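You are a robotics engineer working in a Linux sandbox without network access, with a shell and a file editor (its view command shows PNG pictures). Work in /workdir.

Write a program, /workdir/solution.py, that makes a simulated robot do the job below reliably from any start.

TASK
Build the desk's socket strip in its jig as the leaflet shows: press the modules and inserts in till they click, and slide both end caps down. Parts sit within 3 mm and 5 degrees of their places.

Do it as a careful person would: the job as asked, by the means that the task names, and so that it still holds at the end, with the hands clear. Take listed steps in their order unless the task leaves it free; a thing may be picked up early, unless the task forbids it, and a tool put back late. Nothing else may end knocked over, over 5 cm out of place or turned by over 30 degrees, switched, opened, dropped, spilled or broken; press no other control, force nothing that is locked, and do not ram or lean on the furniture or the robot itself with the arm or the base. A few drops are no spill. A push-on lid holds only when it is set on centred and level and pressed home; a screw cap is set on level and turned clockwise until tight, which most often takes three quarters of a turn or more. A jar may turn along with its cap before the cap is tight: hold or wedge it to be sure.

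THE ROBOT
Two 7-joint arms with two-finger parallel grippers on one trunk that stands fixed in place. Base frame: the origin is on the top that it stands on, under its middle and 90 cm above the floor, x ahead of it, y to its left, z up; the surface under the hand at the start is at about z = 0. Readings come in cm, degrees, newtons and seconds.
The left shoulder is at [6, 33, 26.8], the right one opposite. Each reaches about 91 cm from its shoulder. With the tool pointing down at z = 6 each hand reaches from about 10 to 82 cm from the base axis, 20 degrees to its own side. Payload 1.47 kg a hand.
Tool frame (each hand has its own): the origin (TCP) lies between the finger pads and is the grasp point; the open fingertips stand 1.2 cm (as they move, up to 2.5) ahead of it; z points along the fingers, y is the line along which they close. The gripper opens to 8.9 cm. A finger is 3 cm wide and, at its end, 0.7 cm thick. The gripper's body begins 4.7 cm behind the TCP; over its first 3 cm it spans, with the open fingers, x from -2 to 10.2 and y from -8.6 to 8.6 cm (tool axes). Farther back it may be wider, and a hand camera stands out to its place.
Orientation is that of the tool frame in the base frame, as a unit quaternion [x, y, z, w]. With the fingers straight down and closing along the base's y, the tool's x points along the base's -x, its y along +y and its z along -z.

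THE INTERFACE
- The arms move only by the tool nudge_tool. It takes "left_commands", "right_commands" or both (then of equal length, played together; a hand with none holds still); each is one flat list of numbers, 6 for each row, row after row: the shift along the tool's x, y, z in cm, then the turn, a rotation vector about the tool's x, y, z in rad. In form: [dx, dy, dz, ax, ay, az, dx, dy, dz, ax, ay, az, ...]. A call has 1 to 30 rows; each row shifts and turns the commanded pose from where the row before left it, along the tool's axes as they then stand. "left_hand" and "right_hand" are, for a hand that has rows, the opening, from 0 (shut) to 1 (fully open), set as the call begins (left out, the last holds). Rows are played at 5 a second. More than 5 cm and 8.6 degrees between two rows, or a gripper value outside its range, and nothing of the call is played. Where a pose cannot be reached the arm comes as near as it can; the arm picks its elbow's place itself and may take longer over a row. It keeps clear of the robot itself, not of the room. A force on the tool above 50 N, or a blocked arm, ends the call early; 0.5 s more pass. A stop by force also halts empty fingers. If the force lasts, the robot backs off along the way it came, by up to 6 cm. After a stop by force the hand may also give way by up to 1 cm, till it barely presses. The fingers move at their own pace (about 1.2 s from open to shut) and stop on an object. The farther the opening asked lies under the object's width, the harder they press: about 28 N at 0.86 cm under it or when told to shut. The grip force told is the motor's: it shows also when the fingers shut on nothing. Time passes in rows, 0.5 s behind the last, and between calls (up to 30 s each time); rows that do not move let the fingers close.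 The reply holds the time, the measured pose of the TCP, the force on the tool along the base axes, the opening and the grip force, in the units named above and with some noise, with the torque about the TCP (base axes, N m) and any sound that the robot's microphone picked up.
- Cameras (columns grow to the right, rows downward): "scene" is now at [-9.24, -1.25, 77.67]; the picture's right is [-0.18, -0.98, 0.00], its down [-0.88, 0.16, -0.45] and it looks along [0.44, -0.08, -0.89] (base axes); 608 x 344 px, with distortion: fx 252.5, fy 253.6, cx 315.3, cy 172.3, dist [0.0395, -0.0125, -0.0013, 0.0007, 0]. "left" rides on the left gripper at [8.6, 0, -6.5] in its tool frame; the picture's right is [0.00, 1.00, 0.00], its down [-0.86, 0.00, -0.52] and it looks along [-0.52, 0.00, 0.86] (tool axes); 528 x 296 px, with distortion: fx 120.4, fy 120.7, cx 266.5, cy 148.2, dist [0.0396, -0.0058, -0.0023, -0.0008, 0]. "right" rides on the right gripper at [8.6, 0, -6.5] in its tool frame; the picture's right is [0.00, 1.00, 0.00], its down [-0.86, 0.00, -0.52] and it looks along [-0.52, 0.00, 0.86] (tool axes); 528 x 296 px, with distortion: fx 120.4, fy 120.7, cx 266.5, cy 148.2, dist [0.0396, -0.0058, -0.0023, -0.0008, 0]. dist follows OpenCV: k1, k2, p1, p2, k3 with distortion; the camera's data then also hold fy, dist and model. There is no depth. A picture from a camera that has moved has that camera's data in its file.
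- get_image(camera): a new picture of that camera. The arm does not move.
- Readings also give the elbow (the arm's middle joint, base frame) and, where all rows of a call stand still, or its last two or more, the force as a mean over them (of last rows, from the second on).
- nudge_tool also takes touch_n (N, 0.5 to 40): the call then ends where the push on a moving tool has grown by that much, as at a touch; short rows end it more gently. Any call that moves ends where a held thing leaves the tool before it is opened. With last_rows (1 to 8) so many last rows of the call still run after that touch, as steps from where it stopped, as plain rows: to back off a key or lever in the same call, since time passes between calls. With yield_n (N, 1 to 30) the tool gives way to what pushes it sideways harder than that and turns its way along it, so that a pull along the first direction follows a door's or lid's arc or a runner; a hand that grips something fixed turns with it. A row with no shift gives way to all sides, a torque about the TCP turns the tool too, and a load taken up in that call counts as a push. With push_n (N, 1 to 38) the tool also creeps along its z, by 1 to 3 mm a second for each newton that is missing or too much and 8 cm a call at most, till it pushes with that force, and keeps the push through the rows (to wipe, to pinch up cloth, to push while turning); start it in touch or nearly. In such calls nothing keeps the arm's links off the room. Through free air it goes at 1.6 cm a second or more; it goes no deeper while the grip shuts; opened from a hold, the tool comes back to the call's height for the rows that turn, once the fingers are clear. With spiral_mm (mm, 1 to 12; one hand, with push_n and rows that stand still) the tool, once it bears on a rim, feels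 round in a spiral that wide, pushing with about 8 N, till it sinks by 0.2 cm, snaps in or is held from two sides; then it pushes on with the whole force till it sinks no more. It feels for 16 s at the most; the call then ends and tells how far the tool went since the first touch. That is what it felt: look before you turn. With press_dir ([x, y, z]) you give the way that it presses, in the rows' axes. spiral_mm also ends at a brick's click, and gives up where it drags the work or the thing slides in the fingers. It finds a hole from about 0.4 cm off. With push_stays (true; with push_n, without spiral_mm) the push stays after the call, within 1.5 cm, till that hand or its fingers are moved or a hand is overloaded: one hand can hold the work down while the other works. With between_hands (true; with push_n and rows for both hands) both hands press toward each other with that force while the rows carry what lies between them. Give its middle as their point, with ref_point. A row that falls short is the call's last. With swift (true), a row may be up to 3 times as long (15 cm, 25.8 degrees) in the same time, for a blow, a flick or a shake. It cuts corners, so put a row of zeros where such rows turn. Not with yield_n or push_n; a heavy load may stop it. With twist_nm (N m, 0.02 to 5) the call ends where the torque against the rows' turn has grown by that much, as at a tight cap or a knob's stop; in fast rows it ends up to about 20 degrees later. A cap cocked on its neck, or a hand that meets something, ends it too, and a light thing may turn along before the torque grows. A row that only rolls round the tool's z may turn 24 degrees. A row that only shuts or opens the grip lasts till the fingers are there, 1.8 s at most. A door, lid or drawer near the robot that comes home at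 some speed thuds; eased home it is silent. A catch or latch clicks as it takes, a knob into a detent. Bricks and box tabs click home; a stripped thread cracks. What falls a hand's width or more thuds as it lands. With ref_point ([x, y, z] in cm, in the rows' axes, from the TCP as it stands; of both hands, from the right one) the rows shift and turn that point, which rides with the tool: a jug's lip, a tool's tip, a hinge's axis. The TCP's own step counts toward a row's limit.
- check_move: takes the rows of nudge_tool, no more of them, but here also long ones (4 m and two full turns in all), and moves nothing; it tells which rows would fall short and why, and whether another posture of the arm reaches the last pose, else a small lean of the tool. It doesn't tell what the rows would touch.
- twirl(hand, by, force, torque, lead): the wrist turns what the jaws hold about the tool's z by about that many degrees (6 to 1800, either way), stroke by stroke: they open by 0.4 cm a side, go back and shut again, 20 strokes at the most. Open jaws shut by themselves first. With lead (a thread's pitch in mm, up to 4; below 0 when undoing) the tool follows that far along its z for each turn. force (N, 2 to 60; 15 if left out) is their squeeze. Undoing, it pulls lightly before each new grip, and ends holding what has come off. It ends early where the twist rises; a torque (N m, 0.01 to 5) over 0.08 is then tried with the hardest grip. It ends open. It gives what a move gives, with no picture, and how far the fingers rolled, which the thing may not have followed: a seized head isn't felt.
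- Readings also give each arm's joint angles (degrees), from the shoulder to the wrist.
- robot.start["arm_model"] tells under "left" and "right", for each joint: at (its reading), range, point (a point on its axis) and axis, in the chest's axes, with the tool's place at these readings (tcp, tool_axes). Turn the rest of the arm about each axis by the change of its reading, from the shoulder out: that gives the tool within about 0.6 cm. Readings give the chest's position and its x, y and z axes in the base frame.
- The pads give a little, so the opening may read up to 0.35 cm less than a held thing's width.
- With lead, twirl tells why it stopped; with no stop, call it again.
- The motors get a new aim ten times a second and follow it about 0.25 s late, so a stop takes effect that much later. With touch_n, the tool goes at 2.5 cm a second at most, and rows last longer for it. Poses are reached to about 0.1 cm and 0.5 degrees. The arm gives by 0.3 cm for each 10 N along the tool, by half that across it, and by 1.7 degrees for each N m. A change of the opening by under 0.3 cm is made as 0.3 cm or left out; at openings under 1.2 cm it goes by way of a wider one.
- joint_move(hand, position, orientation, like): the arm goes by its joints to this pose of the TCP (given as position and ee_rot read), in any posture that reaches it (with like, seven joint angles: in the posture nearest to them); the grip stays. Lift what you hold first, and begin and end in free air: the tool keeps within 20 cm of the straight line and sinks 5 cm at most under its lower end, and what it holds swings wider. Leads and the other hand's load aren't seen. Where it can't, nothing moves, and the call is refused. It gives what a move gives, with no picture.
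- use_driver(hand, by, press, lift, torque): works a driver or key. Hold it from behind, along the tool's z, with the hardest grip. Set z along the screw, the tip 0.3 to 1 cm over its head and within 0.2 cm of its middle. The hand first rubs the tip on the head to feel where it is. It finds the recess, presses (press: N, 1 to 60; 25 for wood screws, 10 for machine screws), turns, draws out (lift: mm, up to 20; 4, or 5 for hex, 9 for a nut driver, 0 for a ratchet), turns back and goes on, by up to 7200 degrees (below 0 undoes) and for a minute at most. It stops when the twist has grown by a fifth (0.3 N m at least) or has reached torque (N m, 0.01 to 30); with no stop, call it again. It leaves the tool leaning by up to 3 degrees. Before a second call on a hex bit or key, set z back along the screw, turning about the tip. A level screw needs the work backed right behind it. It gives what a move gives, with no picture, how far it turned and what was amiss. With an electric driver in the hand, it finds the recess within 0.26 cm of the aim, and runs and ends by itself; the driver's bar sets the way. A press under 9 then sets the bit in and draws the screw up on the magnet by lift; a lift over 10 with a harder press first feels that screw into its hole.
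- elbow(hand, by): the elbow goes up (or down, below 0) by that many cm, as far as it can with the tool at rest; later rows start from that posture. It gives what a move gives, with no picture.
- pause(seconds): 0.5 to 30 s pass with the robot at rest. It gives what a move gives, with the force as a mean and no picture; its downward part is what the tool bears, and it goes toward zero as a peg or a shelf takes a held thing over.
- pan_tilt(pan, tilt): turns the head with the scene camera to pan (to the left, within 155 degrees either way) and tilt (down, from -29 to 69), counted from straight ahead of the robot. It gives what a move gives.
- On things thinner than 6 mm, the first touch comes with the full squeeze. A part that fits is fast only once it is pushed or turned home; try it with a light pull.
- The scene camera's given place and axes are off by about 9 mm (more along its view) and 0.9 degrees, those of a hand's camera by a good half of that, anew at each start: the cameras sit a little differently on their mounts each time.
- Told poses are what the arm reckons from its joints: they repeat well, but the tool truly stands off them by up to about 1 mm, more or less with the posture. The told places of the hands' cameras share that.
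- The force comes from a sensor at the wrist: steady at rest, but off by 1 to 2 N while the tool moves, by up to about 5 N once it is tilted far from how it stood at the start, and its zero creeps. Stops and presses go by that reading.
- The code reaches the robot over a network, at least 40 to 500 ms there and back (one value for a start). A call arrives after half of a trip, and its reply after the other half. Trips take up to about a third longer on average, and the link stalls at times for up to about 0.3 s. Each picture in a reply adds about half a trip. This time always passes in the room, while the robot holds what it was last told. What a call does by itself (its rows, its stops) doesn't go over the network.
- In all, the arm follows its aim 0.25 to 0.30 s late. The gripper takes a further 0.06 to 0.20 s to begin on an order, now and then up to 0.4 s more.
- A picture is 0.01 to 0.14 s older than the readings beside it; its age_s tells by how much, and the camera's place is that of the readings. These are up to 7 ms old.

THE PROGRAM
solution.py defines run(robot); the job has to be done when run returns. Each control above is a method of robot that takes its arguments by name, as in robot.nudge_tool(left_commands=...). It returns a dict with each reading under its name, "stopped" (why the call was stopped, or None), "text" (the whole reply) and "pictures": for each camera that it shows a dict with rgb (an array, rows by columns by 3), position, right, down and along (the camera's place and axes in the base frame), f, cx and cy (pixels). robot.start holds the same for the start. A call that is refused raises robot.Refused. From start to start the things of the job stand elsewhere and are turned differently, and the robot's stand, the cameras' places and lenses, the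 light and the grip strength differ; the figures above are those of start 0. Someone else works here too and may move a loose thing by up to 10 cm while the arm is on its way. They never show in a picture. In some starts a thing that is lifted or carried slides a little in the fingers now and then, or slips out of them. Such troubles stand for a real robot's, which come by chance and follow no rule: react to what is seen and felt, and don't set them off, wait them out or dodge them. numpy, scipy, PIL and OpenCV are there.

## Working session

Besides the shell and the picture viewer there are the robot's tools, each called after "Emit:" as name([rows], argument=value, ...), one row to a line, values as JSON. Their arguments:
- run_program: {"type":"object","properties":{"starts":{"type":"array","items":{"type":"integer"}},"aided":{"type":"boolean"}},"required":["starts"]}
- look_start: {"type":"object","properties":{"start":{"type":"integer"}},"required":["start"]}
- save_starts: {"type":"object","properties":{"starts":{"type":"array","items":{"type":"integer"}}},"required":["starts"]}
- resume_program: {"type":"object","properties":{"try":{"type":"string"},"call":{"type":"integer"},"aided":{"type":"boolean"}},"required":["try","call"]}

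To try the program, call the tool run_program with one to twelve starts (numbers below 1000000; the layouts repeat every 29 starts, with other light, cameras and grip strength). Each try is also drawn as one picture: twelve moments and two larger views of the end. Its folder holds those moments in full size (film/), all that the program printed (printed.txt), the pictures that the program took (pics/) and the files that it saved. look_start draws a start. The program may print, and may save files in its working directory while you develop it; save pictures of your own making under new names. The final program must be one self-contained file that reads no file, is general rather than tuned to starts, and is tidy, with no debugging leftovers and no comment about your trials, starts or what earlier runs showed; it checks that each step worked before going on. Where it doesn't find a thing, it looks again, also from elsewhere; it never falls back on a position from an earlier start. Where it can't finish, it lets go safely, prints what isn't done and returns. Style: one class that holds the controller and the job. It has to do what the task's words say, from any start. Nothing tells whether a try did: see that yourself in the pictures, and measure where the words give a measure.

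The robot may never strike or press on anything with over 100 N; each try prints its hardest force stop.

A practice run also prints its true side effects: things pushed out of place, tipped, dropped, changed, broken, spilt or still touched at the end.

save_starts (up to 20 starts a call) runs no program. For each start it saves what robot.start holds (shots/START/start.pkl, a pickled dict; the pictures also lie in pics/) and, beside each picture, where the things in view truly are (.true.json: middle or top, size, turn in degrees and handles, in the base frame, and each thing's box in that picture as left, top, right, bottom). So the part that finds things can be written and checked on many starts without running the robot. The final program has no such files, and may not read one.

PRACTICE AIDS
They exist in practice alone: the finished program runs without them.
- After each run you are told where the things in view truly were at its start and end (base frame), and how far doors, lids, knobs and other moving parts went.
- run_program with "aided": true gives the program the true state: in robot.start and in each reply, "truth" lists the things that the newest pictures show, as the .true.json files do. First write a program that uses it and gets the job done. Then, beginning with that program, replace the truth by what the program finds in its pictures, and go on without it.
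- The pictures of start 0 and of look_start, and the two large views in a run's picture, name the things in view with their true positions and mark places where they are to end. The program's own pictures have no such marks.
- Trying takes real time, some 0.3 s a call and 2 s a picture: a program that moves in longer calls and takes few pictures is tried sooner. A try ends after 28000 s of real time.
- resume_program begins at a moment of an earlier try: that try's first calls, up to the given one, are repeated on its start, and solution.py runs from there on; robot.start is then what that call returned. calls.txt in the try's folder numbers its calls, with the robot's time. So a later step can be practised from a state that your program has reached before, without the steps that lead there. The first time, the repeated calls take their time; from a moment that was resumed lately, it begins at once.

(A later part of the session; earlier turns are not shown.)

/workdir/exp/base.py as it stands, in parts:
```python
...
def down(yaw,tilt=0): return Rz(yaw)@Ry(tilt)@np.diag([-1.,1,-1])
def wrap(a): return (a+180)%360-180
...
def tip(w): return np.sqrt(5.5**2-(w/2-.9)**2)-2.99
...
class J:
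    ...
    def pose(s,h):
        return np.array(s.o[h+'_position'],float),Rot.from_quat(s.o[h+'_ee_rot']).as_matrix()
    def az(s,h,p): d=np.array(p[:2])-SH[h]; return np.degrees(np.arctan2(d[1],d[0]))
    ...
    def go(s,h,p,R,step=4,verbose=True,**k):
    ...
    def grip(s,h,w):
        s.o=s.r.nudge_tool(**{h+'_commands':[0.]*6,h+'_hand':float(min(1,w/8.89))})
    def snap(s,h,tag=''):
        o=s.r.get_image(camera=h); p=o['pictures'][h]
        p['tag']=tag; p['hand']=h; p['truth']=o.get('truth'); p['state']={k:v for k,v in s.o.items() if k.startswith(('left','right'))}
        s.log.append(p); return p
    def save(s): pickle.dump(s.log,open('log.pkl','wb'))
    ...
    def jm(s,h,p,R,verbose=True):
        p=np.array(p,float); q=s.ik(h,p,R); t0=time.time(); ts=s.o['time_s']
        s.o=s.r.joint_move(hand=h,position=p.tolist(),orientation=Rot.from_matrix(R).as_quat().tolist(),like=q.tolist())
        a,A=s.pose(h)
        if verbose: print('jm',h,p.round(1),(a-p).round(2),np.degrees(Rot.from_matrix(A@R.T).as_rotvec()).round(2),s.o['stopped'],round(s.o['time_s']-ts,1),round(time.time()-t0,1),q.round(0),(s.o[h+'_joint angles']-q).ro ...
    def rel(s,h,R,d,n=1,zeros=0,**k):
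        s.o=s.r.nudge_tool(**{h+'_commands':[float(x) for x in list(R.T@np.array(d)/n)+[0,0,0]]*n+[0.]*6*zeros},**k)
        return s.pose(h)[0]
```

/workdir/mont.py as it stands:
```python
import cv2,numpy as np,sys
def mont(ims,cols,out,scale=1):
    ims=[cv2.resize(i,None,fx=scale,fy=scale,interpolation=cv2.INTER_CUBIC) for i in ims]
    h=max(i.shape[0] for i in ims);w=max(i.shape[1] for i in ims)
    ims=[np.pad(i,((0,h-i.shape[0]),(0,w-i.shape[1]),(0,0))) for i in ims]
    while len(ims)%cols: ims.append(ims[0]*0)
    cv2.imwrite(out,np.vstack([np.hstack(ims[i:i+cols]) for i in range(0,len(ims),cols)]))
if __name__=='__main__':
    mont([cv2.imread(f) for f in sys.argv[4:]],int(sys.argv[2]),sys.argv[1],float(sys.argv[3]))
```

View /tmp/m.png

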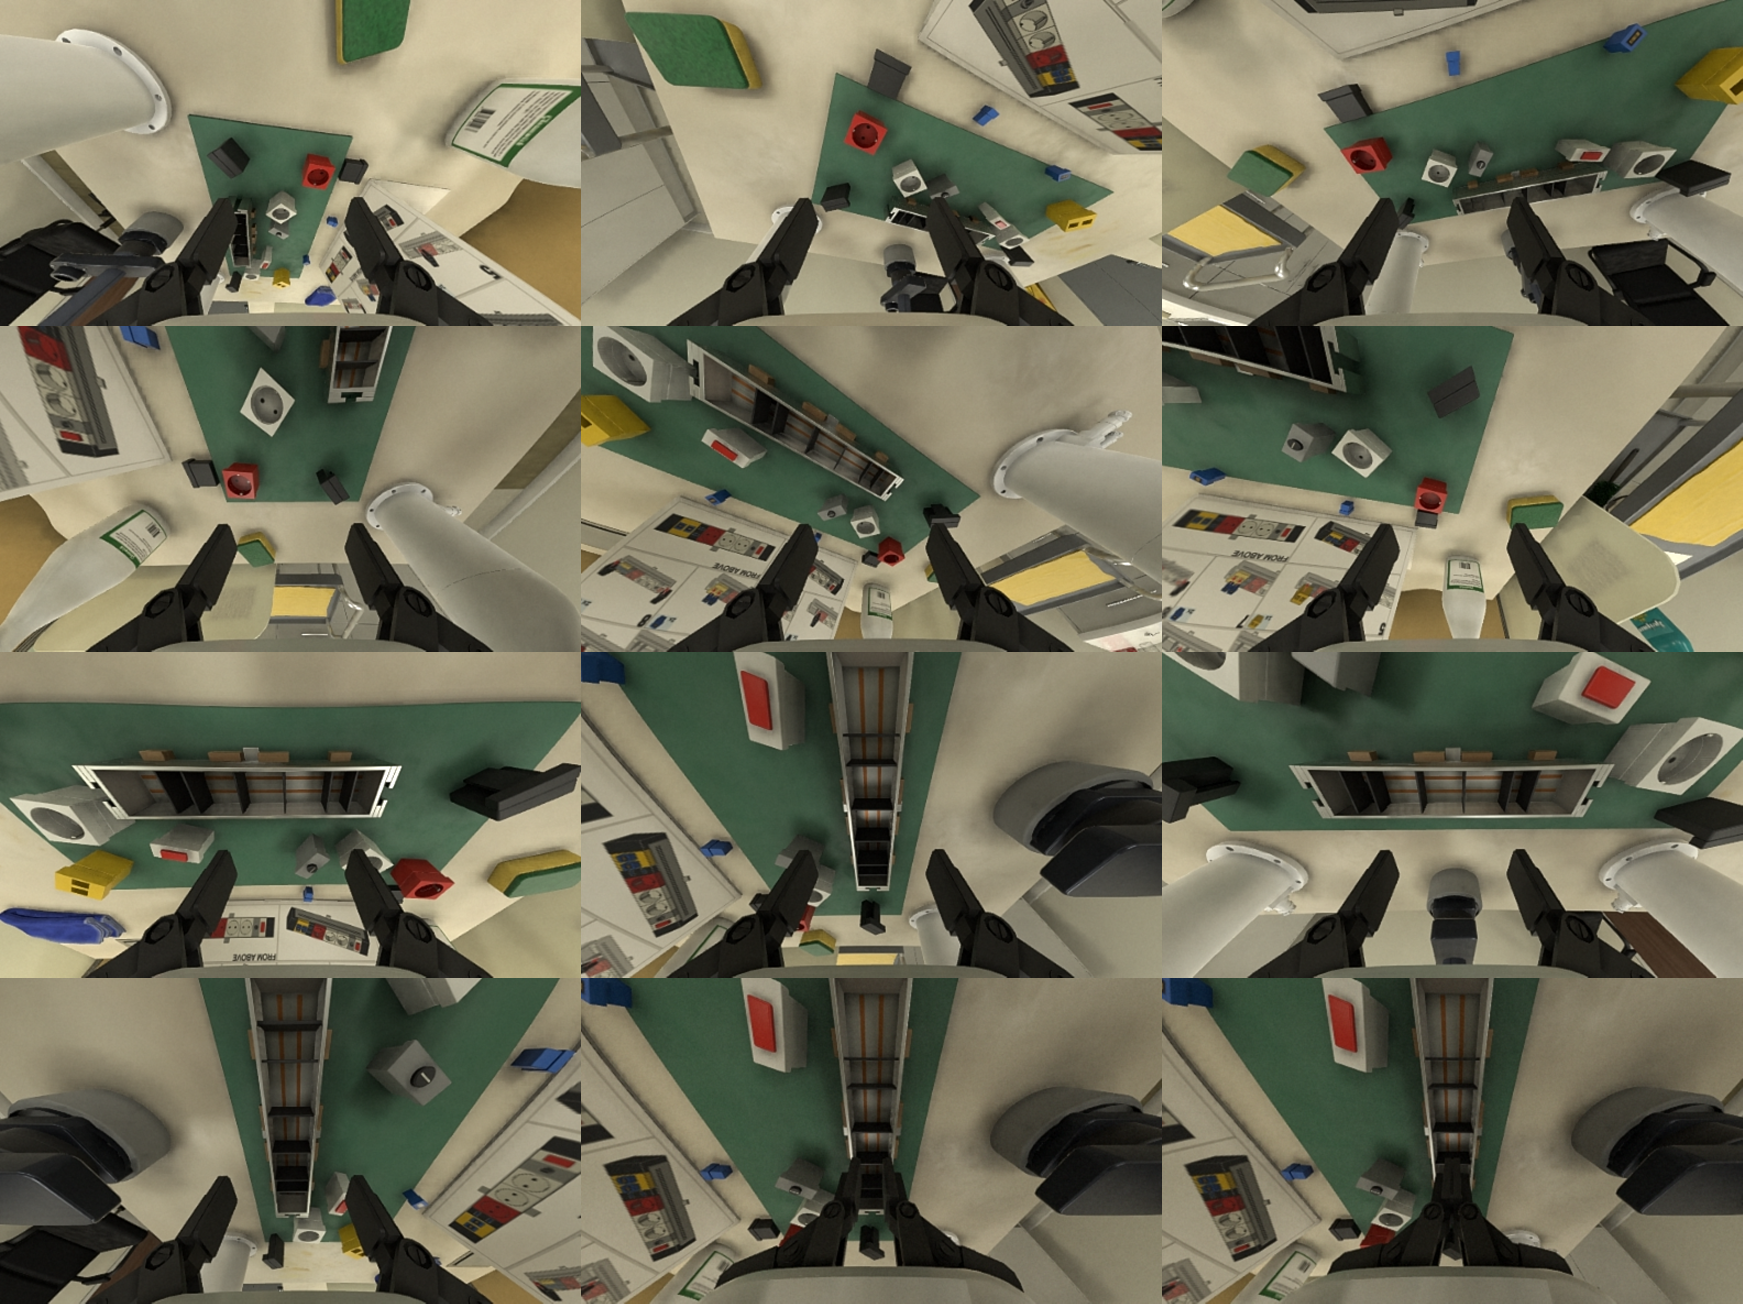

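```bash
cd /workdir && cat > exp/e5.py <<'EOF'
def run(robot):
    t0=time.time(); np.set_printoptions(suppress=True,linewidth=200)
    j=J(robot); T=j.truth
    F=open('out.txt','w')
    def P(*a): print(*a,file=F,flush=True)
    park={'left':([30,40,30],down(180)),'right':([30,-40,30],down(180))}
    ch=np.array([t for t in T if t['name']=='socket strip channel'][0]['centre'][:2])
    def find(n,i=0): return sorted([t for t in T if n in t['name']],key=lambda t:-t['centre'][1])[i]
    job=[(find('switch'),-11.25),(find('fuse'),-9),(find('white',0),-5.625),(find('white',1),-1.125),(find('red'),3.375),(find('charg'),6.75),(find('network mod'),10.125),(find('insert',1),9.025),(find('cap',0),-13.75),(find('cap',1),13.75)]
    cur=None
    def st(h,tag):
        o=j.o; t=o['text']; extra=[l for l in t.split('\n') if not l.startswith(('left_','right_','chest','time_s','head','truth'))]
        P(tag,o['time_s'],o[h+'_position'],o[h+'_contact_force'],o[h+'_moment'],o[h+'_grip_width'],o[h+'_gripper_force'],o['stopped'],' | '.join(extra)[:400],{k:v for k,v in o.items() if 'sound' in k})
    for h in park: j.jm(h,*park[h],False)
    for t,u in job:
        c=np.array(t['centre']); h='left' if c[1]>ch[1] else 'right'
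        if cur and cur!=h: j.jm(cur,*park[cur],False)
        cur=h; n=t['name']; H=2.4 if 'insert' in n else 4.6 if 'cap' in n else 4.2; W=1.9 if 'insert' in n else 5.2 if 'cap' in n else 4.9
        rim=5.4 if 'insert' in n else 4.4; seat=6.3 if 'insert' in n else 5.4
        P('=====',n,h,c,t['yaw'])
        ys=[t['yaw'],t['yaw']+180]; y=min(ys,key=lambda y:abs(wrap(y-j.az(h,c)-180)))
        dz=tip(W)-1.3
        R=down(y); j.jm(h,[c[0],c[1],13],R,False); j.grip(h,W+1.6); j.snap(h,'pre')
        j.go(h,[c[0],c[1],.8+H+dz+2.5],R,verbose=False); j.snap(h,'pre2')
        j.go(h,[c[0],c[1],.8+H+dz],R,step=1,verbose=False); st(h,'at')
        j.grip(h,0); st(h,'grip'); j.go(h,[c[0],c[1],15],R,verbose=False); st(h,'lift'); j.snap(h,'hold')
        if 'cap' in n: y2=(-90 if u>0 else 90)+(y-t['yaw'])
        else: y2=-90
        R=down(y2); s=np.array([ch[0],ch[1]-u])
        j.jm(h,[*s,15],R,False); j.snap(h,'over')
        j.go(h,[*s,rim+H+dz+.8],R,step=2,verbose=False); j.go(h,[*s,rim+H+dz+.4],R,step=.14,verbose=False); st(h,'above'); j.snap(h,'above')
        P([ (x['centre'],x['yaw'],x.get('tilt')) for x in (j.o.get('truth') or []) if x['name']==n])
        j.rel(h,R,[0,0,-(H-1.3+.4-.15)],12,touch_n=5); st(h,'down')
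        z=j.pose(h)[0][2]
        if z>rim+H+dz-.5:
            j.rel(h,R,[0,0,0],5,push_n=8,spiral_mm=3); st(h,'spiral')
            z=j.pose(h)[0][2]
            j.rel(h,R,[0,0,rim+1.45+dz-z],8,touch_n=10); st(h,'down')
        j.grip(h,W+1.5); st(h,'open'); j.rel(h,R,[0,0,3.5],2); j.snap(h,'released')
        w=0 if 'insert' in n else 3.2
        j.grip(h,w); j.go(h,[*s,seat+1+tip(w)],R,step=.5,verbose=False,touch_n=5); st(h,'prepress')
        for k in range(14):
            j.rel(h,R,[0,0,-.2],1,zeros=2); st(h,'press')
            if j.o[h+'_contact_force'][2]>32: break
        j.rel(h,R,[0,0,6],2); j.snap(h,'done')
    j.jm(cur,*park[cur],False)
    j.save(); print('real',time.time()-t0)
EOF
cat exp/base.py exp/e5.py > solution.py
```

```text
(no output)
```

Emit:
run_program(starts=[25,18], aided=true)

```text
start 25: the program crashed; ended at 364 s after 292 calls; force stops 0; side effects: none; picture: runs/007_start25/film.png
truly, at the start (base frame, cm): channel end cap middle [23.3, 25.3, 3.1], turned -32.0 degrees; channel end cap middle [34.4, -20.2, 3.1], turned 82.0 degrees; switch module middle [46.6, 2.0, 3.1], turned 88.0 degrees; fuse module middle [43.2, 11.8, 3.1], turned -157.0 degrees; white mains module middle [39.0, 19.0, 2.9], turned 100.0 degrees; white mains module middle [39.9, -5.1, 2.9], turned -130.0 degrees; red mains module middle [39.5, 25.8, 2.9], turned -176.0 degrees; charging module middle [41.5, -12.0, 2.9], turned -79.0 degrees; network module middle [45.8, -21.3, 2.9], turned -168.0 degrees; network insert middle [44.9, 27.6, 2.0], turned 127.0 degrees; network insert middle [35.8, -11.0, 2.0], turned 28.0 degrees; green assembly board middle [33.5, 5.0, 1.1], turned -90.0 degrees; socket strip channel middle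 [26.5, 5.0, 2.6], turned -90.0 degrees; socket strip leaflet middle [63.0, 4.4, 13.3], turned -94.0 degrees; spray bottle trigger middle [73.6, 38.2, 22.5], turned to -0.0 degrees (shut 0.0, open 20.0); sponge middle [43.0, 51.0, 1.6]
truly, at the end (base frame, cm): channel end cap middle [23.3, 25.3, 3.1], turned -32.0 degrees; channel end cap middle [34.5, -20.2, 3.1], turned 82.0 degrees; switch module middle [26.5, 16.3, 3.5], turned 90.0 degrees; fuse module middle [26.5, 14.0, 3.5], turned -90.0 degrees; white mains module middle [26.5, 10.7, 3.3], turned -90.0 degrees; white mains module middle [26.5, 6.2, 3.3], turned -89.0 degrees; red mains module middle [26.5, 1.7, 3.3], turned -90.0 degrees; charging module middle [43.1, -4.6, 2.9], turned -97.0 degrees; network module middle [26.5, -5.1, 3.3], turned -91.0 degrees; network insert middle [44.9, 27.6, 2.0], turned 127.0 degrees; network insert middle [26.5, -4.0, 5.1], turned 90.0 degrees; sponge middle [43.0, 51.0, 1.6]; blue microfibre cloth middle [60.9, -45.0, 0.9], its own corners [[67.8, -35.8, 0.3], [66.8, -38.4, 2.5], [66.9, -38.8, 2.8], [67.8, -36.0, 0.1]], 14% lying open; spray bottle trigger middle [73.6, 38.2, 22.5], turned to -0.0 degrees (shut 0.0, open 20.0); socket strip channel middle [26.5, 5.1, 2.6], turned -90.0 degrees
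truly, parts that move: spray bottle trigger turns from 0 (shut) to 20 (open) degrees: -0 at the start, -0 to -0 on the way, -0 at the end; left desk cable flap turns from 0 (shut) to 105 (open) degrees: -0 at the start, -0 to -0 on the way, -0 at the end
Traceback (most recent call last):
  File "solution.py", line 109, in run
    R=down(y); j.jm(h,[c[0],c[1],13],R,False); j.grip(h,W+1.6); j.snap(h,'pre')
               ~~~~^^^^^^^^^^^^^^^^^^^^^^^^^^
  File "solution.py", line 81, in jm
    s.o=s.r.joint_move(hand=h,position=p.tolist(),orientation=Rot.from_matrix(R).as_quat().tolist(),like=q.tolist())
                                                                                                         ^^^^^^^^
AttributeError: 'NoneType' object has no attribute 'tolist'

start 18: the program ran to its end; ended at 545 s after 367 calls; force stops 0; side effects: none; picture: runs/007_start18/film.png
truly, at the start (base frame, cm): channel end cap middle [25.0, 26.6, 3.1], turned 2.0 degrees; channel end cap middle [41.4, -24.2, 3.1], turned 124.0 degrees; switch module middle [37.9, -5.1, 3.1], turned 95.0 degrees; fuse module middle [43.8, 13.5, 3.1], turned -94.0 degrees; white mains module middle [42.8, 18.7, 2.9], turned 102.0 degrees; white mains module middle [40.9, 1.0, 2.9], turned -19.0 degrees; red mains module middle [35.9, 16.0, 2.9], turned 169.0 degrees; charging module middle [46.3, -8.6, 2.9], turned 173.0 degrees; network module middle [33.4, -16.9, 2.9], turned 86.0 degrees; network insert middle [45.6, 8.6, 2.0], turned -134.0 degrees; network insert middle [40.0, -9.6, 2.0], turned -155.0 degrees; spray bottle trigger middle [69.6, 42.3, 22.5], turned to -0.0 degrees (shut 0.0, open 20.0); socket strip leaflet middle [61.3, -5.7, 13.3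], turned -95.0 degrees; green assembly board middle [33.5, 5.0, 1.1], turned -90.0 degrees; socket strip channel middle [26.5, 5.0, 2.6], turned -90.0 degrees; sponge middle [43.0, 51.0, 1.6]
truly, at the end (base frame, cm): channel end cap middle [26.5, 18.8, 3.1], turned 90.0 degrees; channel end cap middle [26.5, -8.8, 3.1], turned -90.0 degrees; switch module middle [26.6, 16.2, 3.5], turned 90.0 degrees; fuse module middle [26.6, 14.0, 3.5], turned 90.0 degrees; white mains module middle [26.6, 10.6, 3.3], turned -90.0 degrees; white mains module middle [26.6, 6.1, 3.3], turned 90.0 degrees; red mains module middle [26.6, 1.6, 3.3], turned -90.0 degrees; charging module middle [26.6, -1.8, 3.3], turned -90.0 degrees; network module middle [26.6, -5.1, 3.3], turned 90.0 degrees; network insert middle [45.6, 8.6, 2.0], turned -134.0 degrees; network insert middle [26.6, -4.0, 5.1], turned -90.0 degrees; sponge middle [43.0, 51.0, 1.6]; spray bottle trigger middle [69.6, 42.3, 22.5], turned to -0.0 degrees (shut 0.0, open 20.0); blue microfibre cloth middle [60.9, -45.0, 0.9], its own corners [[67.8, -35.8, 0.3], [66.8, -38.4, 2.5], [66.9, -38.8, 2.8], [67.8, -36.0, 0.1]], 14% lying open; spray bottle middle [67.3, 45.1, 13.5], turned 129.0 degrees; socket strip channel middle [26.6, 5.0, 2.6], turned -90.0 degrees
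truly, parts that move: spray bottle trigger turns from 0 (shut) to 20 (open) degrees: -0 at the start, -0 to -0 on the way, -0 at the end; left desk cable flap turns from 0 (shut) to 105 (open) degrees: -0 at the start, -0 to -0 on the way, -0 at the end
real 630.0671670436859
```

```bash
cd /workdir && cut -c1-260 runs/007_start18/out.txt | head -50; echo ...; grep -v '^press' runs/007_start18/out.txt | grep -E '^(=====|down|spiral|grip)' | cut -c1-330 | tail -42
```

```text
===== switch module right [37.9 -5.1  3.1] 95.0
at 14.4 [38.0, -5.1, 6.06] [0.9, 0.2, -0.2] [-0.03, 0.13, 0.0] 6.47 0.0 None right joints allow a turn about the tool's z of: [230.0, -120.0] {}
grip 16.6 [37.94, -5.12, 6.06] [0.2, -0.2, 0.2] [0.08, 0.11, 0.0] 4.91 27.8 None right joints allow a turn about the tool's z of: [230.0, -120.0] {}
lift 18.3 [38.02, -5.09, 14.99] [0.5, 0.0, -0.4] [0.0, 0.07, 0.0] 4.91 27.4 None right joints allow a turn about the tool's z of: [230.0, -120.0] {}
above 25.7 [26.46, 16.26, 9.96] [0.6, -0.5, -0.2] [0.08, 0.09, 0.01] 4.91 27.1 None right joints allow a turn about the tool's z of: [230.0, -190.0] {}
[([26.5, 16.3, 7.0], 90.0, 0)]
down 29.0 [26.43, 16.19, 7.9] [0.6, 0.1, -2.0] [0.04, 0.09, 0.02] 4.91 27.2 stopped in row 10 (right hand): the force on the tool changed by as much as was asked; the commanded pose now lies on the row's line, as far along as the tool got right joints allow a 
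open 30.5 [26.46, 16.21, 8.05] [0.2, -0.1, -0.2] [0.01, 0.04, 0.0] 6.4 0.0 None right joints allow a turn about the tool's z of: [230.0, -190.0] {}
prepress 36.1 [26.62, 16.3, 9.26] [0.2, -0.2, 0.2] [0.03, 0.02, 0.01] 3.2 0.1 stopped in row 6 (right hand): the force on the tool changed by as much as was asked; the commanded pose now lies on the row's line, as far along as the tool got right joints allow a
press 37.6 [26.57, 16.23, 9.24] [0.0, -0.9, 2.7] [-0.02, 0.04, 0.0] 3.2 0.0 None right joints allow a turn about the tool's z of: [230.0, -190.0] {}
press 39.1 [26.59, 16.27, 9.24] [-0.9, -3.3, 6.9] [-0.11, 0.12, 0.0] 3.2 0.2 None right joints allow a turn about the tool's z of: [230.0, -190.0] {}
press 40.5 [26.58, 16.27, 9.17] [-1.7, -4.2, 8.5] [-0.17, 0.08, -0.01] 3.2 1.2 None right joints allow a turn about the tool's z of: [230.0, -190.0] {}
press 41.9 [26.58, 16.29, 8.93] [-0.8, -2.8, 7.8] [-0.09, 0.1, 0.0] 3.2 0.2 None right joints allow a turn about the tool's z of: [230.0, -190.0] {}
press 43.4 [26.59, 16.27, 8.83] [-0.8, -3.5, 9.8] [-0.16, 0.14, 0.0] 3.2 1.1 None right joints allow a turn about the tool's z of: [230.0, -190.0] {}
press 44.8 [26.59, 16.27, 8.78] [-1.0, -4.0, 11.2] [-0.18, 0.17, 0.01] 3.25 0.8 None right joints allow a turn about the tool's z of: [230.0, -190.0] {}
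press 46.2 [26.59, 16.26, 8.67] [-1.3, -4.8, 13.5] [-0.26, 0.21, -0.01] 3.25 1.6 None right joints allow a turn about the tool's z of: [230.0, -190.0] {}
press 47.6 [26.59, 16.26, 8.29] [-1.3, -3.9, 10.8] [-0.18, 0.1, 0.01] 3.25 1.1 None right joints allow a turn about the tool's z of: [230.0, -190.0] {}
press 49.1 [26.59, 16.26, 8.05] [-1.3, -4.1, 10.3] [-0.14, 0.12, 0.0] 3.25 1.2 None right joints allow a turn about the tool's z of: [230.0, -190.0] {}
press 50.5 [26.58, 16.25, 7.87] [-1.0, -4.2, 10.8] [-0.12, 0.16, 0.01] 3.25 1.2 None right joints allow a turn about the tool's z of: [230.0, -190.0] | heard: snap {}
press 52.0 [26.61, 16.26, 7.84] [-2.5, -7.2, 14.8] [-0.26, 0.16, 0.0] 3.28 2.9 None right joints allow a turn about the tool's z of: [230.0, -190.0] {}
press 53.4 [26.6, 16.27, 7.84] [-1.7, -8.3, 18.2] [-0.3, 0.18, 0.02] 3.28 2.8 None right joints allow a turn about the tool's z of: [230.0, -190.0] {}
press 54.8 [26.62, 16.27, 7.83] [-2.4, -10.3, 21.9] [-0.35, 0.25, 0.03] 3.33 3.5 None right joints allow a turn about the tool's z of: [230.0, -190.0] {}
press 56.2 [26.63, 16.28, 7.82] [-2.7, -11.2, 24.0] [-0.39, 0.28, 0.02] 3.35 3.7 None right joints allow a turn about the tool's z of: [230.0, -190.0] {}
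===== fuse module left [43.8 13.5  3.1] -94.0
at 69.5 [43.84, 13.56, 5.91] [0.0, -0.2, -0.1] [0.04, -0.01, 0.0] 6.47 0.1 None left joints allow a turn about the tool's z of: [110.0, -250.0] {}
grip 71.7 [43.83, 13.56, 5.94] [0.1, -0.3, 0.2] [0.05, 0.01, 0.0] 4.89 26.9 None left joints allow a turn about the tool's z of: [110.0, -250.0] {}
lift 73.4 [43.73, 13.46, 14.97] [0.1, -0.2, -0.5] [0.03, 0.01, 0.01] 4.89 26.7 None left joints allow a turn about the tool's z of: [110.0, -240.0] {}
above 82.4 [26.47, 13.98, 10.0] [0.0, -0.4, -0.2] [0.05, 0.01, 0.0] 4.89 27.2 None left joints allow a turn about the tool's z of: [350.0, -90.0] {}
[([26.5, 14.1, 7.2], 90.0, 0)]
down 84.6 [26.49, 14.05, 9.2] [0.0, -0.2, -0.1] [0.03, 0.0, -0.01] 4.89 27.6 stopped in row 5 (left hand): the force on the tool changed by as much as was asked; the commanded pose now lies on the row's line, as far along as the tool got left joints allow a tu
spiral 92.3 [26.38, 13.83, 7.58] [0.6, 0.0, 0.9] [0.03, -0.05, -0.07] 4.89 27.5 stopped in row 5 (left hand): it sank and bears again, or is held from two sides; the commanded pose is now the measured one left joints allow a turn about the tool's z of: [350.0,
down 94.3 [26.39, 13.82, 7.56] [-0.1, -0.3, 0.9] [0.06, 0.04, -0.07] 4.89 26.7 stopped in row 6 (left hand): the force on the tool changed by as much as was asked; the commanded pose now lies on the row's line, as far along as the tool got left joints allow a 
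open 95.8 [26.39, 13.82, 7.56] [0.0, -0.3, 0.1] [0.04, 0.0, 0.0] 6.37 0.1 None left joints allow a turn about the tool's z of: [350.0, -90.0] {}
prepress 101.4 [26.6, 14.03, 9.09] [-0.5, -0.2, 1.0] [0.06, -0.05, 0.0] 3.17 0.1 stopped in row 5 (left hand): the force on the tool changed by as much as was asked; the commanded pose now lies on the row's line, as far along as the tool got left joints allow 
press 102.8 [26.55, 13.97, 9.08] [0.8, 1.4, 4.4] [0.14, -0.09, 0.01] 3.2 1.0 None left joints allow a turn about the tool's z of: [350.0, -90.0] {}
press 104.3 [26.58, 13.96, 8.98] [-0.3, 1.8, 7.1] [0.18, -0.03, 0.0] 3.2 0.4 None left joints allow a turn about the tool's z of: [350.0, -90.0] {}
press 105.8 [26.57, 14.0, 8.87] [-0.9, 2.6, 9.5] [0.24, 0.04, 0.0] 3.2 0.3 None left joints allow a turn about the tool's z of: [350.0, -90.0] {}
press 107.2 [26.58, 14.02, 8.72] [-1.8, 3.5, 11.9] [0.27, 0.1, -0.01] 3.2 0.8 None left joints allow a turn about the tool's z of: [350.0, -90.0] {}
press 108.7 [26.61, 14.03, 8.54] [-1.8, 3.4, 10.9] [0.25, 0.09, -0.01] 3.2 1.1 None left joints allow a turn about the tool's z of: [350.0, -90.0] {}
press 110.1 [26.62, 14.02, 8.29] [-1.2, 3.5, 11.0] [0.25, 0.08, 0.0] 3.2 1.0 None left joints allow a turn about the tool's z of: [350.0, -90.0] {}
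press 111.5 [26.59, 14.04, 8.1] [-1.5, 2.9, 10.8] [0.21, 0.11, 0.0] 3.2 0.8 None left joints allow a turn about the tool's z of: [350.0, -90.0] {}
press 113.0 [26.57, 14.02, 7.91] [-0.7, 4.5, 10.9] [0.28, 0.06, 0.0] 3.2 1.0 None left joints allow a turn about the tool's z of: [350.0, -90.0] | heard: snap {}
press 114.4 [26.59, 14.01, 7.83] [-2.3, 4.3, 13.5] [0.25, 0.11, -0.01] 3.25 1.3 None left joints allow a turn about the tool's z of: [350.0, -90.0] {}
press 115.8 [26.61, 14.0, 7.82] [-2.5, 7.6, 18.5] [0.34, 0.18, -0.02] 3.28 2.7 None left joints allow a turn about the tool's z of: [350.0, -90.0] {}
press 117.3 [26.64, 13.99, 7.81] [-3.8, 9.2, 23.8] [0.41, 0.28, -0.04] 3.33 4.4 None left joints allow a turn about the tool's z of: [350.0, -90.0] {}
press 118.7 [26.68, 14.0, 7.8] [-5.4, 10.9, 29.1] [0.47, 0.4, -0.04] 3.41 6.0 None left joints allow a turn about the tool's z of: [350.0, -90.0] {}
press 120.2 [26.71, 13.99, 7.78] [-6.9, 12.3, 34.5] [0.55, 0.52, -0.04] 3.43 7.8 None left joints allow a turn about the tool's z of: [350.0, -90.0] {}
===== white mains module left [42.8 18.7  2.9] 102.0
at 131.8 [43.0, 18.7, 6.18] [0.3, 1.0, 4.3] [0.02, 0.18, -0.04] 6.47 0.7 None left joints allow a turn about the tool's z of: [120.0, -230.0] {}
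grip 134.1 [43.01, 18.71, 6.3] [-0.6, 0.1, 6.9] [0.08, 0.26, -0.01] 4.89 27.1 None left joints allow a turn about the tool's z of: [120.0, -230.0] {}
...
===== switch module right [37.9 -5.1  3.1] 95.0
grip 16.6 [37.94, -5.12, 6.06] [0.2, -0.2, 0.2] [0.08, 0.11, 0.0] 4.91 27.8 None right joints allow a turn about the tool's z of: [230.0, -120.0] {}
down 29.0 [26.43, 16.19, 7.9] [0.6, 0.1, -2.0] [0.04, 0.09, 0.02] 4.91 27.2 stopped in row 10 (right hand): the force on the tool changed by as much as was asked; the commanded pose now lies on the row's line, as far along as the tool got right joints allow a turn about the tool's z of: [230.0, -190.0] | stopped in row 10 (right
===== fuse module left [43.8 13.5  3.1] -94.0
grip 71.7 [43.83, 13.56, 5.94] [0.1, -0.3, 0.2] [0.05, 0.01, 0.0] 4.89 26.9 None left joints allow a turn about the tool's z of: [110.0, -250.0] {}
down 84.6 [26.49, 14.05, 9.2] [0.0, -0.2, -0.1] [0.03, 0.0, -0.01] 4.89 27.6 stopped in row 5 (left hand): the force on the tool changed by as much as was asked; the commanded pose now lies on the row's line, as far along as the tool got left joints allow a turn about the tool's z of: [350.0, -90.0] | stopped in row 5 (left hand
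spiral 92.3 [26.38, 13.83, 7.58] [0.6, 0.0, 0.9] [0.03, -0.05, -0.07] 4.89 27.5 stopped in row 5 (left hand): it sank and bears again, or is held from two sides; the commanded pose is now the measured one left joints allow a turn about the tool's z of: [350.0, -90.0] | the left tool went since the first touch: [-0.14, -0.12, -0.
down 94.3 [26.39, 13.82, 7.56] [-0.1, -0.3, 0.9] [0.06, 0.04, -0.07] 4.89 26.7 stopped in row 6 (left hand): the force on the tool changed by as much as was asked; the commanded pose now lies on the row's line, as far along as the tool got left joints allow a turn about the tool's z of: [350.0, -90.0] | stopped in row 6 (left ha
===== white mains module left [42.8 18.7  2.9] 102.0
grip 134.1 [43.01, 18.71, 6.3] [-0.6, 0.1, 6.9] [0.08, 0.26, -0.01] 4.89 27.1 None left joints allow a turn about the tool's z of: [120.0, -230.0] {}
down 146.1 [26.47, 10.63, 9.55] [-0.5, -0.1, -0.4] [0.04, -0.01, -0.01] 4.89 26.7 stopped in row 4 (left hand): the force on the tool changed by as much as was asked; the commanded pose now lies on the row's line, as far along as the tool got left joints allow a turn about the tool's z of: [360.0, -80.0] | stopped in row 4 (left
spiral 149.8 [26.49, 10.63, 8.04] [0.3, -0.4, 0.5] [0.03, -0.03, -0.01] 4.89 26.8 stopped in row 5 (left hand): it sank and bears again, or is held from two sides; the commanded pose is now the measured one left joints allow a turn about the tool's z of: [360.0, -80.0] | the left tool went since the first touch: [0.02, 0.03, -0.
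down 151.5 [26.49, 10.63, 8.01] [0.1, -0.4, 0.0] [0.04, -0.02, -0.01] 4.89 27.1 stopped in row 4 (left hand): the force on the tool changed by as much as was asked; the commanded pose now lies on the row's line, as far along as the tool got left joints allow a turn about the tool's z of: [360.0, -80.0] | stopped in row 4 (left h
===== white mains module right [40.9  1.   2.9] -19.0
grip 195.9 [40.86, 0.98, 5.99] [0.1, -0.1, 0.5] [0.0, 0.03, 0.0] 4.89 27.3 None right joints allow a turn about the tool's z of: [150.0, -280.0] {}
down 208.3 [26.48, 6.15, 7.95] [1.0, 1.7, -4.3] [0.1, -0.03, 0.01] 4.89 27.7 stopped in row 10 (right hand): the force on the tool changed by as much as was asked; the commanded pose now lies on the row's line, as far along as the tool got right joints allow a turn about the tool's z of: [200.0, -150.0] | stopped in row 10 (righ
===== red mains module left [35.9 16.   2.9] 169.0
grip 249.6 [35.86, 15.94, 6.02] [0.2, -0.7, 0.5] [0.09, 0.03, 0.01] 4.91 27.1 None left joints allow a turn about the tool's z of: [190.0, -160.0] {}
down 261.4 [26.53, 1.6, 8.36] [0.6, -1.2, -1.6] [0.08, 0.0, 0.0] 4.91 27.4 stopped in row 9 (left hand): the force on the tool changed by as much as was asked; the commanded pose now lies on the row's line, as far along as the tool got left joints allow a turn about the tool's z of: [320.0, -30.0] | stopped in row 9 (left hand):
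===== charging module right [46.3 -8.6  2.9] 173.0
grip 304.3 [46.4, -8.62, 6.03] [-0.2, -0.2, 0.3] [0.02, -0.03, 0.02] 4.89 27.2 None right joints allow a turn about the tool's z of: [180.0, -250.0] {}
down 315.5 [26.52, -1.67, 7.78] [0.9, 1.6, -3.4] [0.14, -0.04, 0.02] 4.89 27.3 stopped in row 11 (right hand): the force on the tool changed by as much as was asked; the commanded pose now lies on the row's line, as far along as the tool got right joints allow a turn about the tool's z of: [210.0, -140.0] | stopped in row 11 (ri
===== network module right [ 33.4 -16.9   2.9] 86.0
grip 353.4 [33.44, -16.96, 5.97] [0.3, -0.3, 0.3] [0.04, 0.04, 0.01] 4.91 27.4 None right joints allow a turn about the tool's z of: [240.0, -120.0] {}
down 363.5 [26.5, -5.19, 7.83] [0.2, 0.9, -4.0] [0.07, -0.04, 0.01] 4.91 27.2 stopped in row 10 (right hand): the force on the tool changed by as much as was asked; the commanded pose now lies on the row's line, as far along as the tool got right joints allow a turn about the tool's z of: [220.0, -140.0] | stopped in row 10 (rig
===== network insert right [40.  -9.6  2. ] -155.0
grip 401.1 [40.02, -9.56, 4.34] [0.1, -0.1, -0.5] [0.02, 0.01, 0.01] 1.87 27.8 None right joints allow a turn about the tool's z of: [170.0, -190.0] {}
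down 412.3 [26.56, -4.0, 8.19] [0.2, 0.0, -0.1] [0.0, 0.03, 0.01] 1.87 28.1 None right joints allow a turn about the tool's z of: [210.0, -140.0] {}
===== channel end cap left [25.  26.6  3.1] 2.0
grip 451.6 [25.03, 26.58, 6.36] [0.4, -0.5, 0.6] [0.09, 0.05, -0.01] 5.2 27.2 None left joints allow a turn about the tool's z of: [240.0, -60.0] {}
down 463.8 [26.51, 18.74, 6.77] [0.3, -0.6, 0.2] [0.09, 0.05, 0.0] 5.2 27.7 None left joints allow a turn about the tool's z of: [340.0, -80.0] {}
===== channel end cap right [ 41.4 -24.2   3.1] 124.0
grip 502.8 [41.39, -24.19, 6.39] [-0.1, 0.0, 0.0] [0.0, 0.01, 0.01] 5.2 27.8 None right joints allow a turn about the tool's z of: [100.0, -240.0] {}
down 515.0 [26.55, -8.76, 6.79] [0.5, 0.2, -0.4] [-0.01, 0.04, 0.01] 5.2 26.9 None right joints allow a turn about the tool's z of: [260.0, -140.0] {}
```

View /workdir/runs/007_start18/film.png

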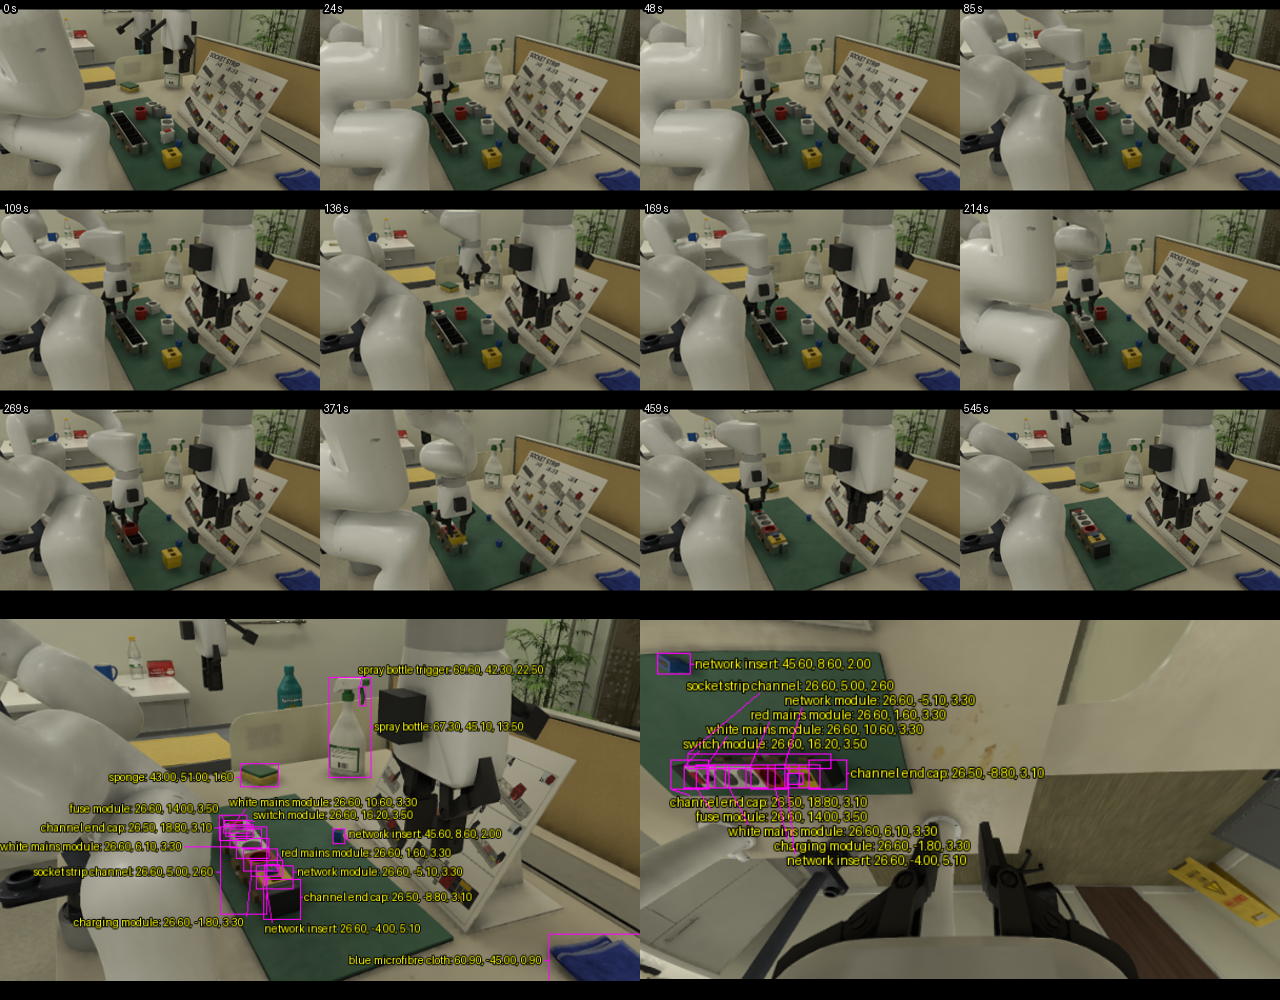

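```bash
cd /workdir && sed -E "s/(left|right) joints allow a turn about the tool's z of: \[[^]]*\]//; s/stopped in row ([0-9]+) \((left|right) hand\): the force[^|{]*/STOP\1/g" runs/007_start18/out.txt > /tmp/o.txt; grep -n '=====' /tmp/o.txt; awk '/network insert/,0' /tmp/o.txt | cut -c1-160 | head -42; grep spiral /tmp/o.txt; grep -h spiral runs/007_start25/out.txt | cut -c1-600; grep -A3 '=====.*charg' runs/007_start25/out.txt | cut -c1-100;  python3 -c "
import pickle,cv2
from mont import mont
L=pickle.load(open('runs/007_start18/log.pkl','rb'))
S=[L[7*i+k] for i in (0,4,7,8) for k in (1,3,4,5)]
mont([p['rgb'][:250,110:420,::-1].copy() for p in S],4,'/tmp/m.png',1.4)
"
```

```text
1:===== switch module right [37.9 -5.1  3.1] 95.0
24:===== fuse module left [43.8 13.5  3.1] -94.0
48:===== white mains module left [42.8 18.7  2.9] 102.0
73:===== white mains module right [40.9  1.   2.9] -19.0
96:===== red mains module left [35.9 16.   2.9] 169.0
119:===== charging module right [46.3 -8.6  2.9] 173.0
142:===== network module right [ 33.4 -16.9   2.9] 86.0
165:===== network insert right [40.  -9.6  2. ] -155.0
187:===== channel end cap left [25.  26.6  3.1] 2.0
207:===== channel end cap right [ 41.4 -24.2   3.1] 124.0
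===== network insert right [40.  -9.6  2. ] -155.0
at 399.5 [40.05, -9.56, 4.38] [0.2, 0.0, -0.5] [0.01, 0.02, 0.01] 3.51 0.0 None  {}
grip 401.1 [40.02, -9.56, 4.34] [0.1, -0.1, -0.5] [0.02, 0.01, 0.01] 1.87 27.8 None  {}
lift 402.6 [39.93, -9.64, 15.05] [0.2, 0.2, -0.2] [-0.03, 0.03, 0.01] 1.87 28.1 None  {}
above 408.6 [26.53, -3.99, 9.4] [0.0, -0.3, -0.3] [0.04, -0.01, 0.02] 1.87 28.1 None  {}
[([45.6, 8.6, 2.0], -134.0, 0), ([26.5, -4.0, 7.1], -90.0, 0)]
down 412.3 [26.56, -4.0, 8.19] [0.2, 0.0, -0.1] [0.0, 0.03, 0.01] 1.87 28.1 None  {}
open 413.7 [26.57, -4.0, 8.18] [0.1, -0.3, -0.3] [0.05, 0.02, 0.02] 3.35 0.1 None  {}
prepress 418.7 [26.55, -4.02, 9.73] [0.4, -0.2, -0.4] [0.04, 0.06, 0.01] 0.0 22.7 None  {}
press 420.2 [26.54, -4.03, 9.51] [0.0, 0.1, -0.1] [0.0, -0.01, 0.01] 0.0 22.8 None  {}
press 421.6 [26.56, -4.0, 9.31] [0.3, -0.1, -0.1] [0.02, 0.05, 0.02] 0.0 22.6 None  {}
press 423.1 [26.53, -4.03, 9.12] [0.4, 0.3, -0.2] [-0.04, 0.06, 0.01] 0.0 22.7 None  {}
press 424.5 [26.54, -4.02, 8.92] [0.3, -0.1, 0.0] [0.02, 0.03, 0.01] 0.0 22.4 None  {}
press 425.9 [26.58, -3.96, 8.85] [0.1, -0.1, 2.6] [-0.07, 0.07, 0.02] 0.0 22.1 None  {}
press 427.5 [26.6, -3.95, 8.84] [-0.2, -0.8, 5.9] [-0.01, 0.1, 0.02] 0.0 22.2 None  {}
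press 429.0 [26.61, -3.93, 8.82] [-1.8, -2.5, 10.8] [-0.11, 0.16, 0.03] 0.0 21.6 None  {}
press 430.4 [26.62, -3.92, 8.81] [-3.2, -4.5, 16.0] [-0.18, 0.19, 0.02] 0.0 21.7 None  {}
press 431.9 [26.59, -3.93, 8.73] [-4.7, -5.7, 18.9] [-0.24, 0.13, 0.0] 0.0 22.2 None  | heard: snap {}
press 433.3 [26.6, -3.92, 8.72] [-6.0, -7.7, 23.6] [-0.24, 0.19, -0.01] 0.0 22.1 None  {}
press 434.8 [26.6, -3.91, 8.72] [-7.4, -9.4, 28.6] [-0.34, 0.22, 0.0] 0.0 22.1 None  {}
press 436.3 [26.61, -3.9, 8.71] [-8.1, -10.4, 31.1] [-0.37, 0.24, -0.01] 0.0 22.1 None  {}
press 437.7 [26.62, -3.89, 8.71] [-9.5, -12.1, 35.9] [-0.42, 0.27, -0.02] 0.0 22.2 None  {}
===== channel end cap left [25.  26.6  3.1] 2.0
at 449.4 [25.03, 26.58, 6.35] [0.3, -0.7, 0.4] [0.1, 0.04, -0.01] 6.81 0.0 None  {}
grip 451.6 [25.03, 26.58, 6.36] [0.4, -0.5, 0.6] [0.09, 0.05, -0.01] 5.2 27.2 None  {}
lift 453.1 [24.99, 26.7, 14.99] [0.4, -0.6, 0.0] [0.09, 0.06, -0.01] 5.2 27.6 None  {}
above 460.1 [26.53, 18.75, 10.32] [0.3, -0.6, 0.3] [0.1, 0.05, 0.0] 5.2 27.5 None  {}
[([26.6, 18.8, 7.1], 90.0, 0), ([41.4, -24.2, 3.1], 124.0, 0)]
down 463.8 [26.51, 18.74, 6.77] [0.3, -0.6, 0.2] [0.09, 0.05, 0.0] 5.2 27.7 None  {}
open 465.2 [26.51, 18.74, 6.77] [0.2, -0.7, 0.4] [0.11, 0.05, 0.0] 6.71 0.1 None  {}
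prepress 470.0 [26.53, 18.75, 8.82] [0.5, -0.6, 0.6] [0.09, 0.07, 0.0] 3.2 0.0 None  {}
press 471.5 [26.54, 18.77, 8.62] [0.3, -0.6, 0.6] [0.1, 0.05, 0.0] 3.2 0.0 None  {}
press 473.0 [26.53, 18.74, 8.44] [0.4, -0.5, 0.5] [0.08, 0.06, 0.01] 3.25 0.0 None  {}
press 474.4 [26.57, 18.75, 8.21] [0.3, -0.6, 0.5] [0.09, 0.05, -0.01] 3.25 0.0 None  {}
press 475.9 [26.55, 18.73, 8.02] [0.4, -0.6, 0.6] [0.1, 0.07, -0.01] 3.25 0.1 None  {}
press 477.4 [26.56, 18.72, 7.84] [0.5, -0.7, 1.0] [0.07, 0.06, 0.0] 3.2 0.0 None  {}
press 479.0 [26.58, 18.72, 7.83] [-1.0, 1.1, 6.0] [0.07, 0.11, -0.02] 3.25 0.7 None  {}
press 480.4 [26.59, 18.72, 7.83] [-1.7, 1.9, 10.9] [0.1, 0.18, -0.02] 3.25 1.1 None  {}
press 481.9 [26.61, 18.72, 7.82] [-3.0, 3.8, 16.1] [0.11, 0.28, -0.04] 3.33 2.5 None  {}
press 483.3 [26.67, 18.7, 7.82] [-4.7, 5.4, 21.7] [0.14, 0.41, -0.05] 3.35 4.4 None  {}
press 485.3 [26.69, 18.69, 7.82] [-7.9, 7.4, 28.5] [0.11, 0.55, -0.23] 3.41 6.5 None  {}
press 486.8 [26.71, 18.69, 7.81] [-8.5, 9.5, 33.3] [0.15, 0.66, -0.24] 3.43 7.8 None  {}
spiral 92.3 [26.38, 13.83, 7.58] [0.6, 0.0, 0.9] [0.03, -0.05, -0.07] 4.89 27.5 stopped in row 5 (left hand): it sank and bears again, or is held from two sides; the commanded pose is now the measured one  | the left tool went since the first touch: [-0.14, -0.12, -0.36] | stopped in row 5 (left hand): it sank and bears again, or is held from two sides; the commanded pose is now the measured one {}
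spiral 149.8 [26.49, 10.63, 8.04] [0.3, -0.4, 0.5] [0.03, -0.03, -0.01] 4.89 26.8 stopped in row 5 (left hand): it sank and bears again, or is held from two sides; the commanded pose is now the measured one  | the left tool went since the first touch: [0.02, 0.03, -0.68] | stopped in row 5 (left hand): it sank and bears again, or is held from two sides; the commanded pose is now the measured one {}
===== charging module right [ 41.5 -12.    2.9] -79.0
at 245.3 [41.53, -11.99, 5.99] [0.1, -0.2, -0.1] [0.02, 0.01, 0.0] 6.46 0.0 None right joints allow 
grip 247.2 [41.52, -12.0, 5.99] [0.2, -0.2, 0.0] [0.03, 0.04, 0.0] 0.0 20.6 None right joints allow 
lift 248.5 [41.49, -12.08, 14.96] [0.1, -0.3, -0.5] [0.04, 0.02, 0.0] 0.0 21.2 None right joints all
```

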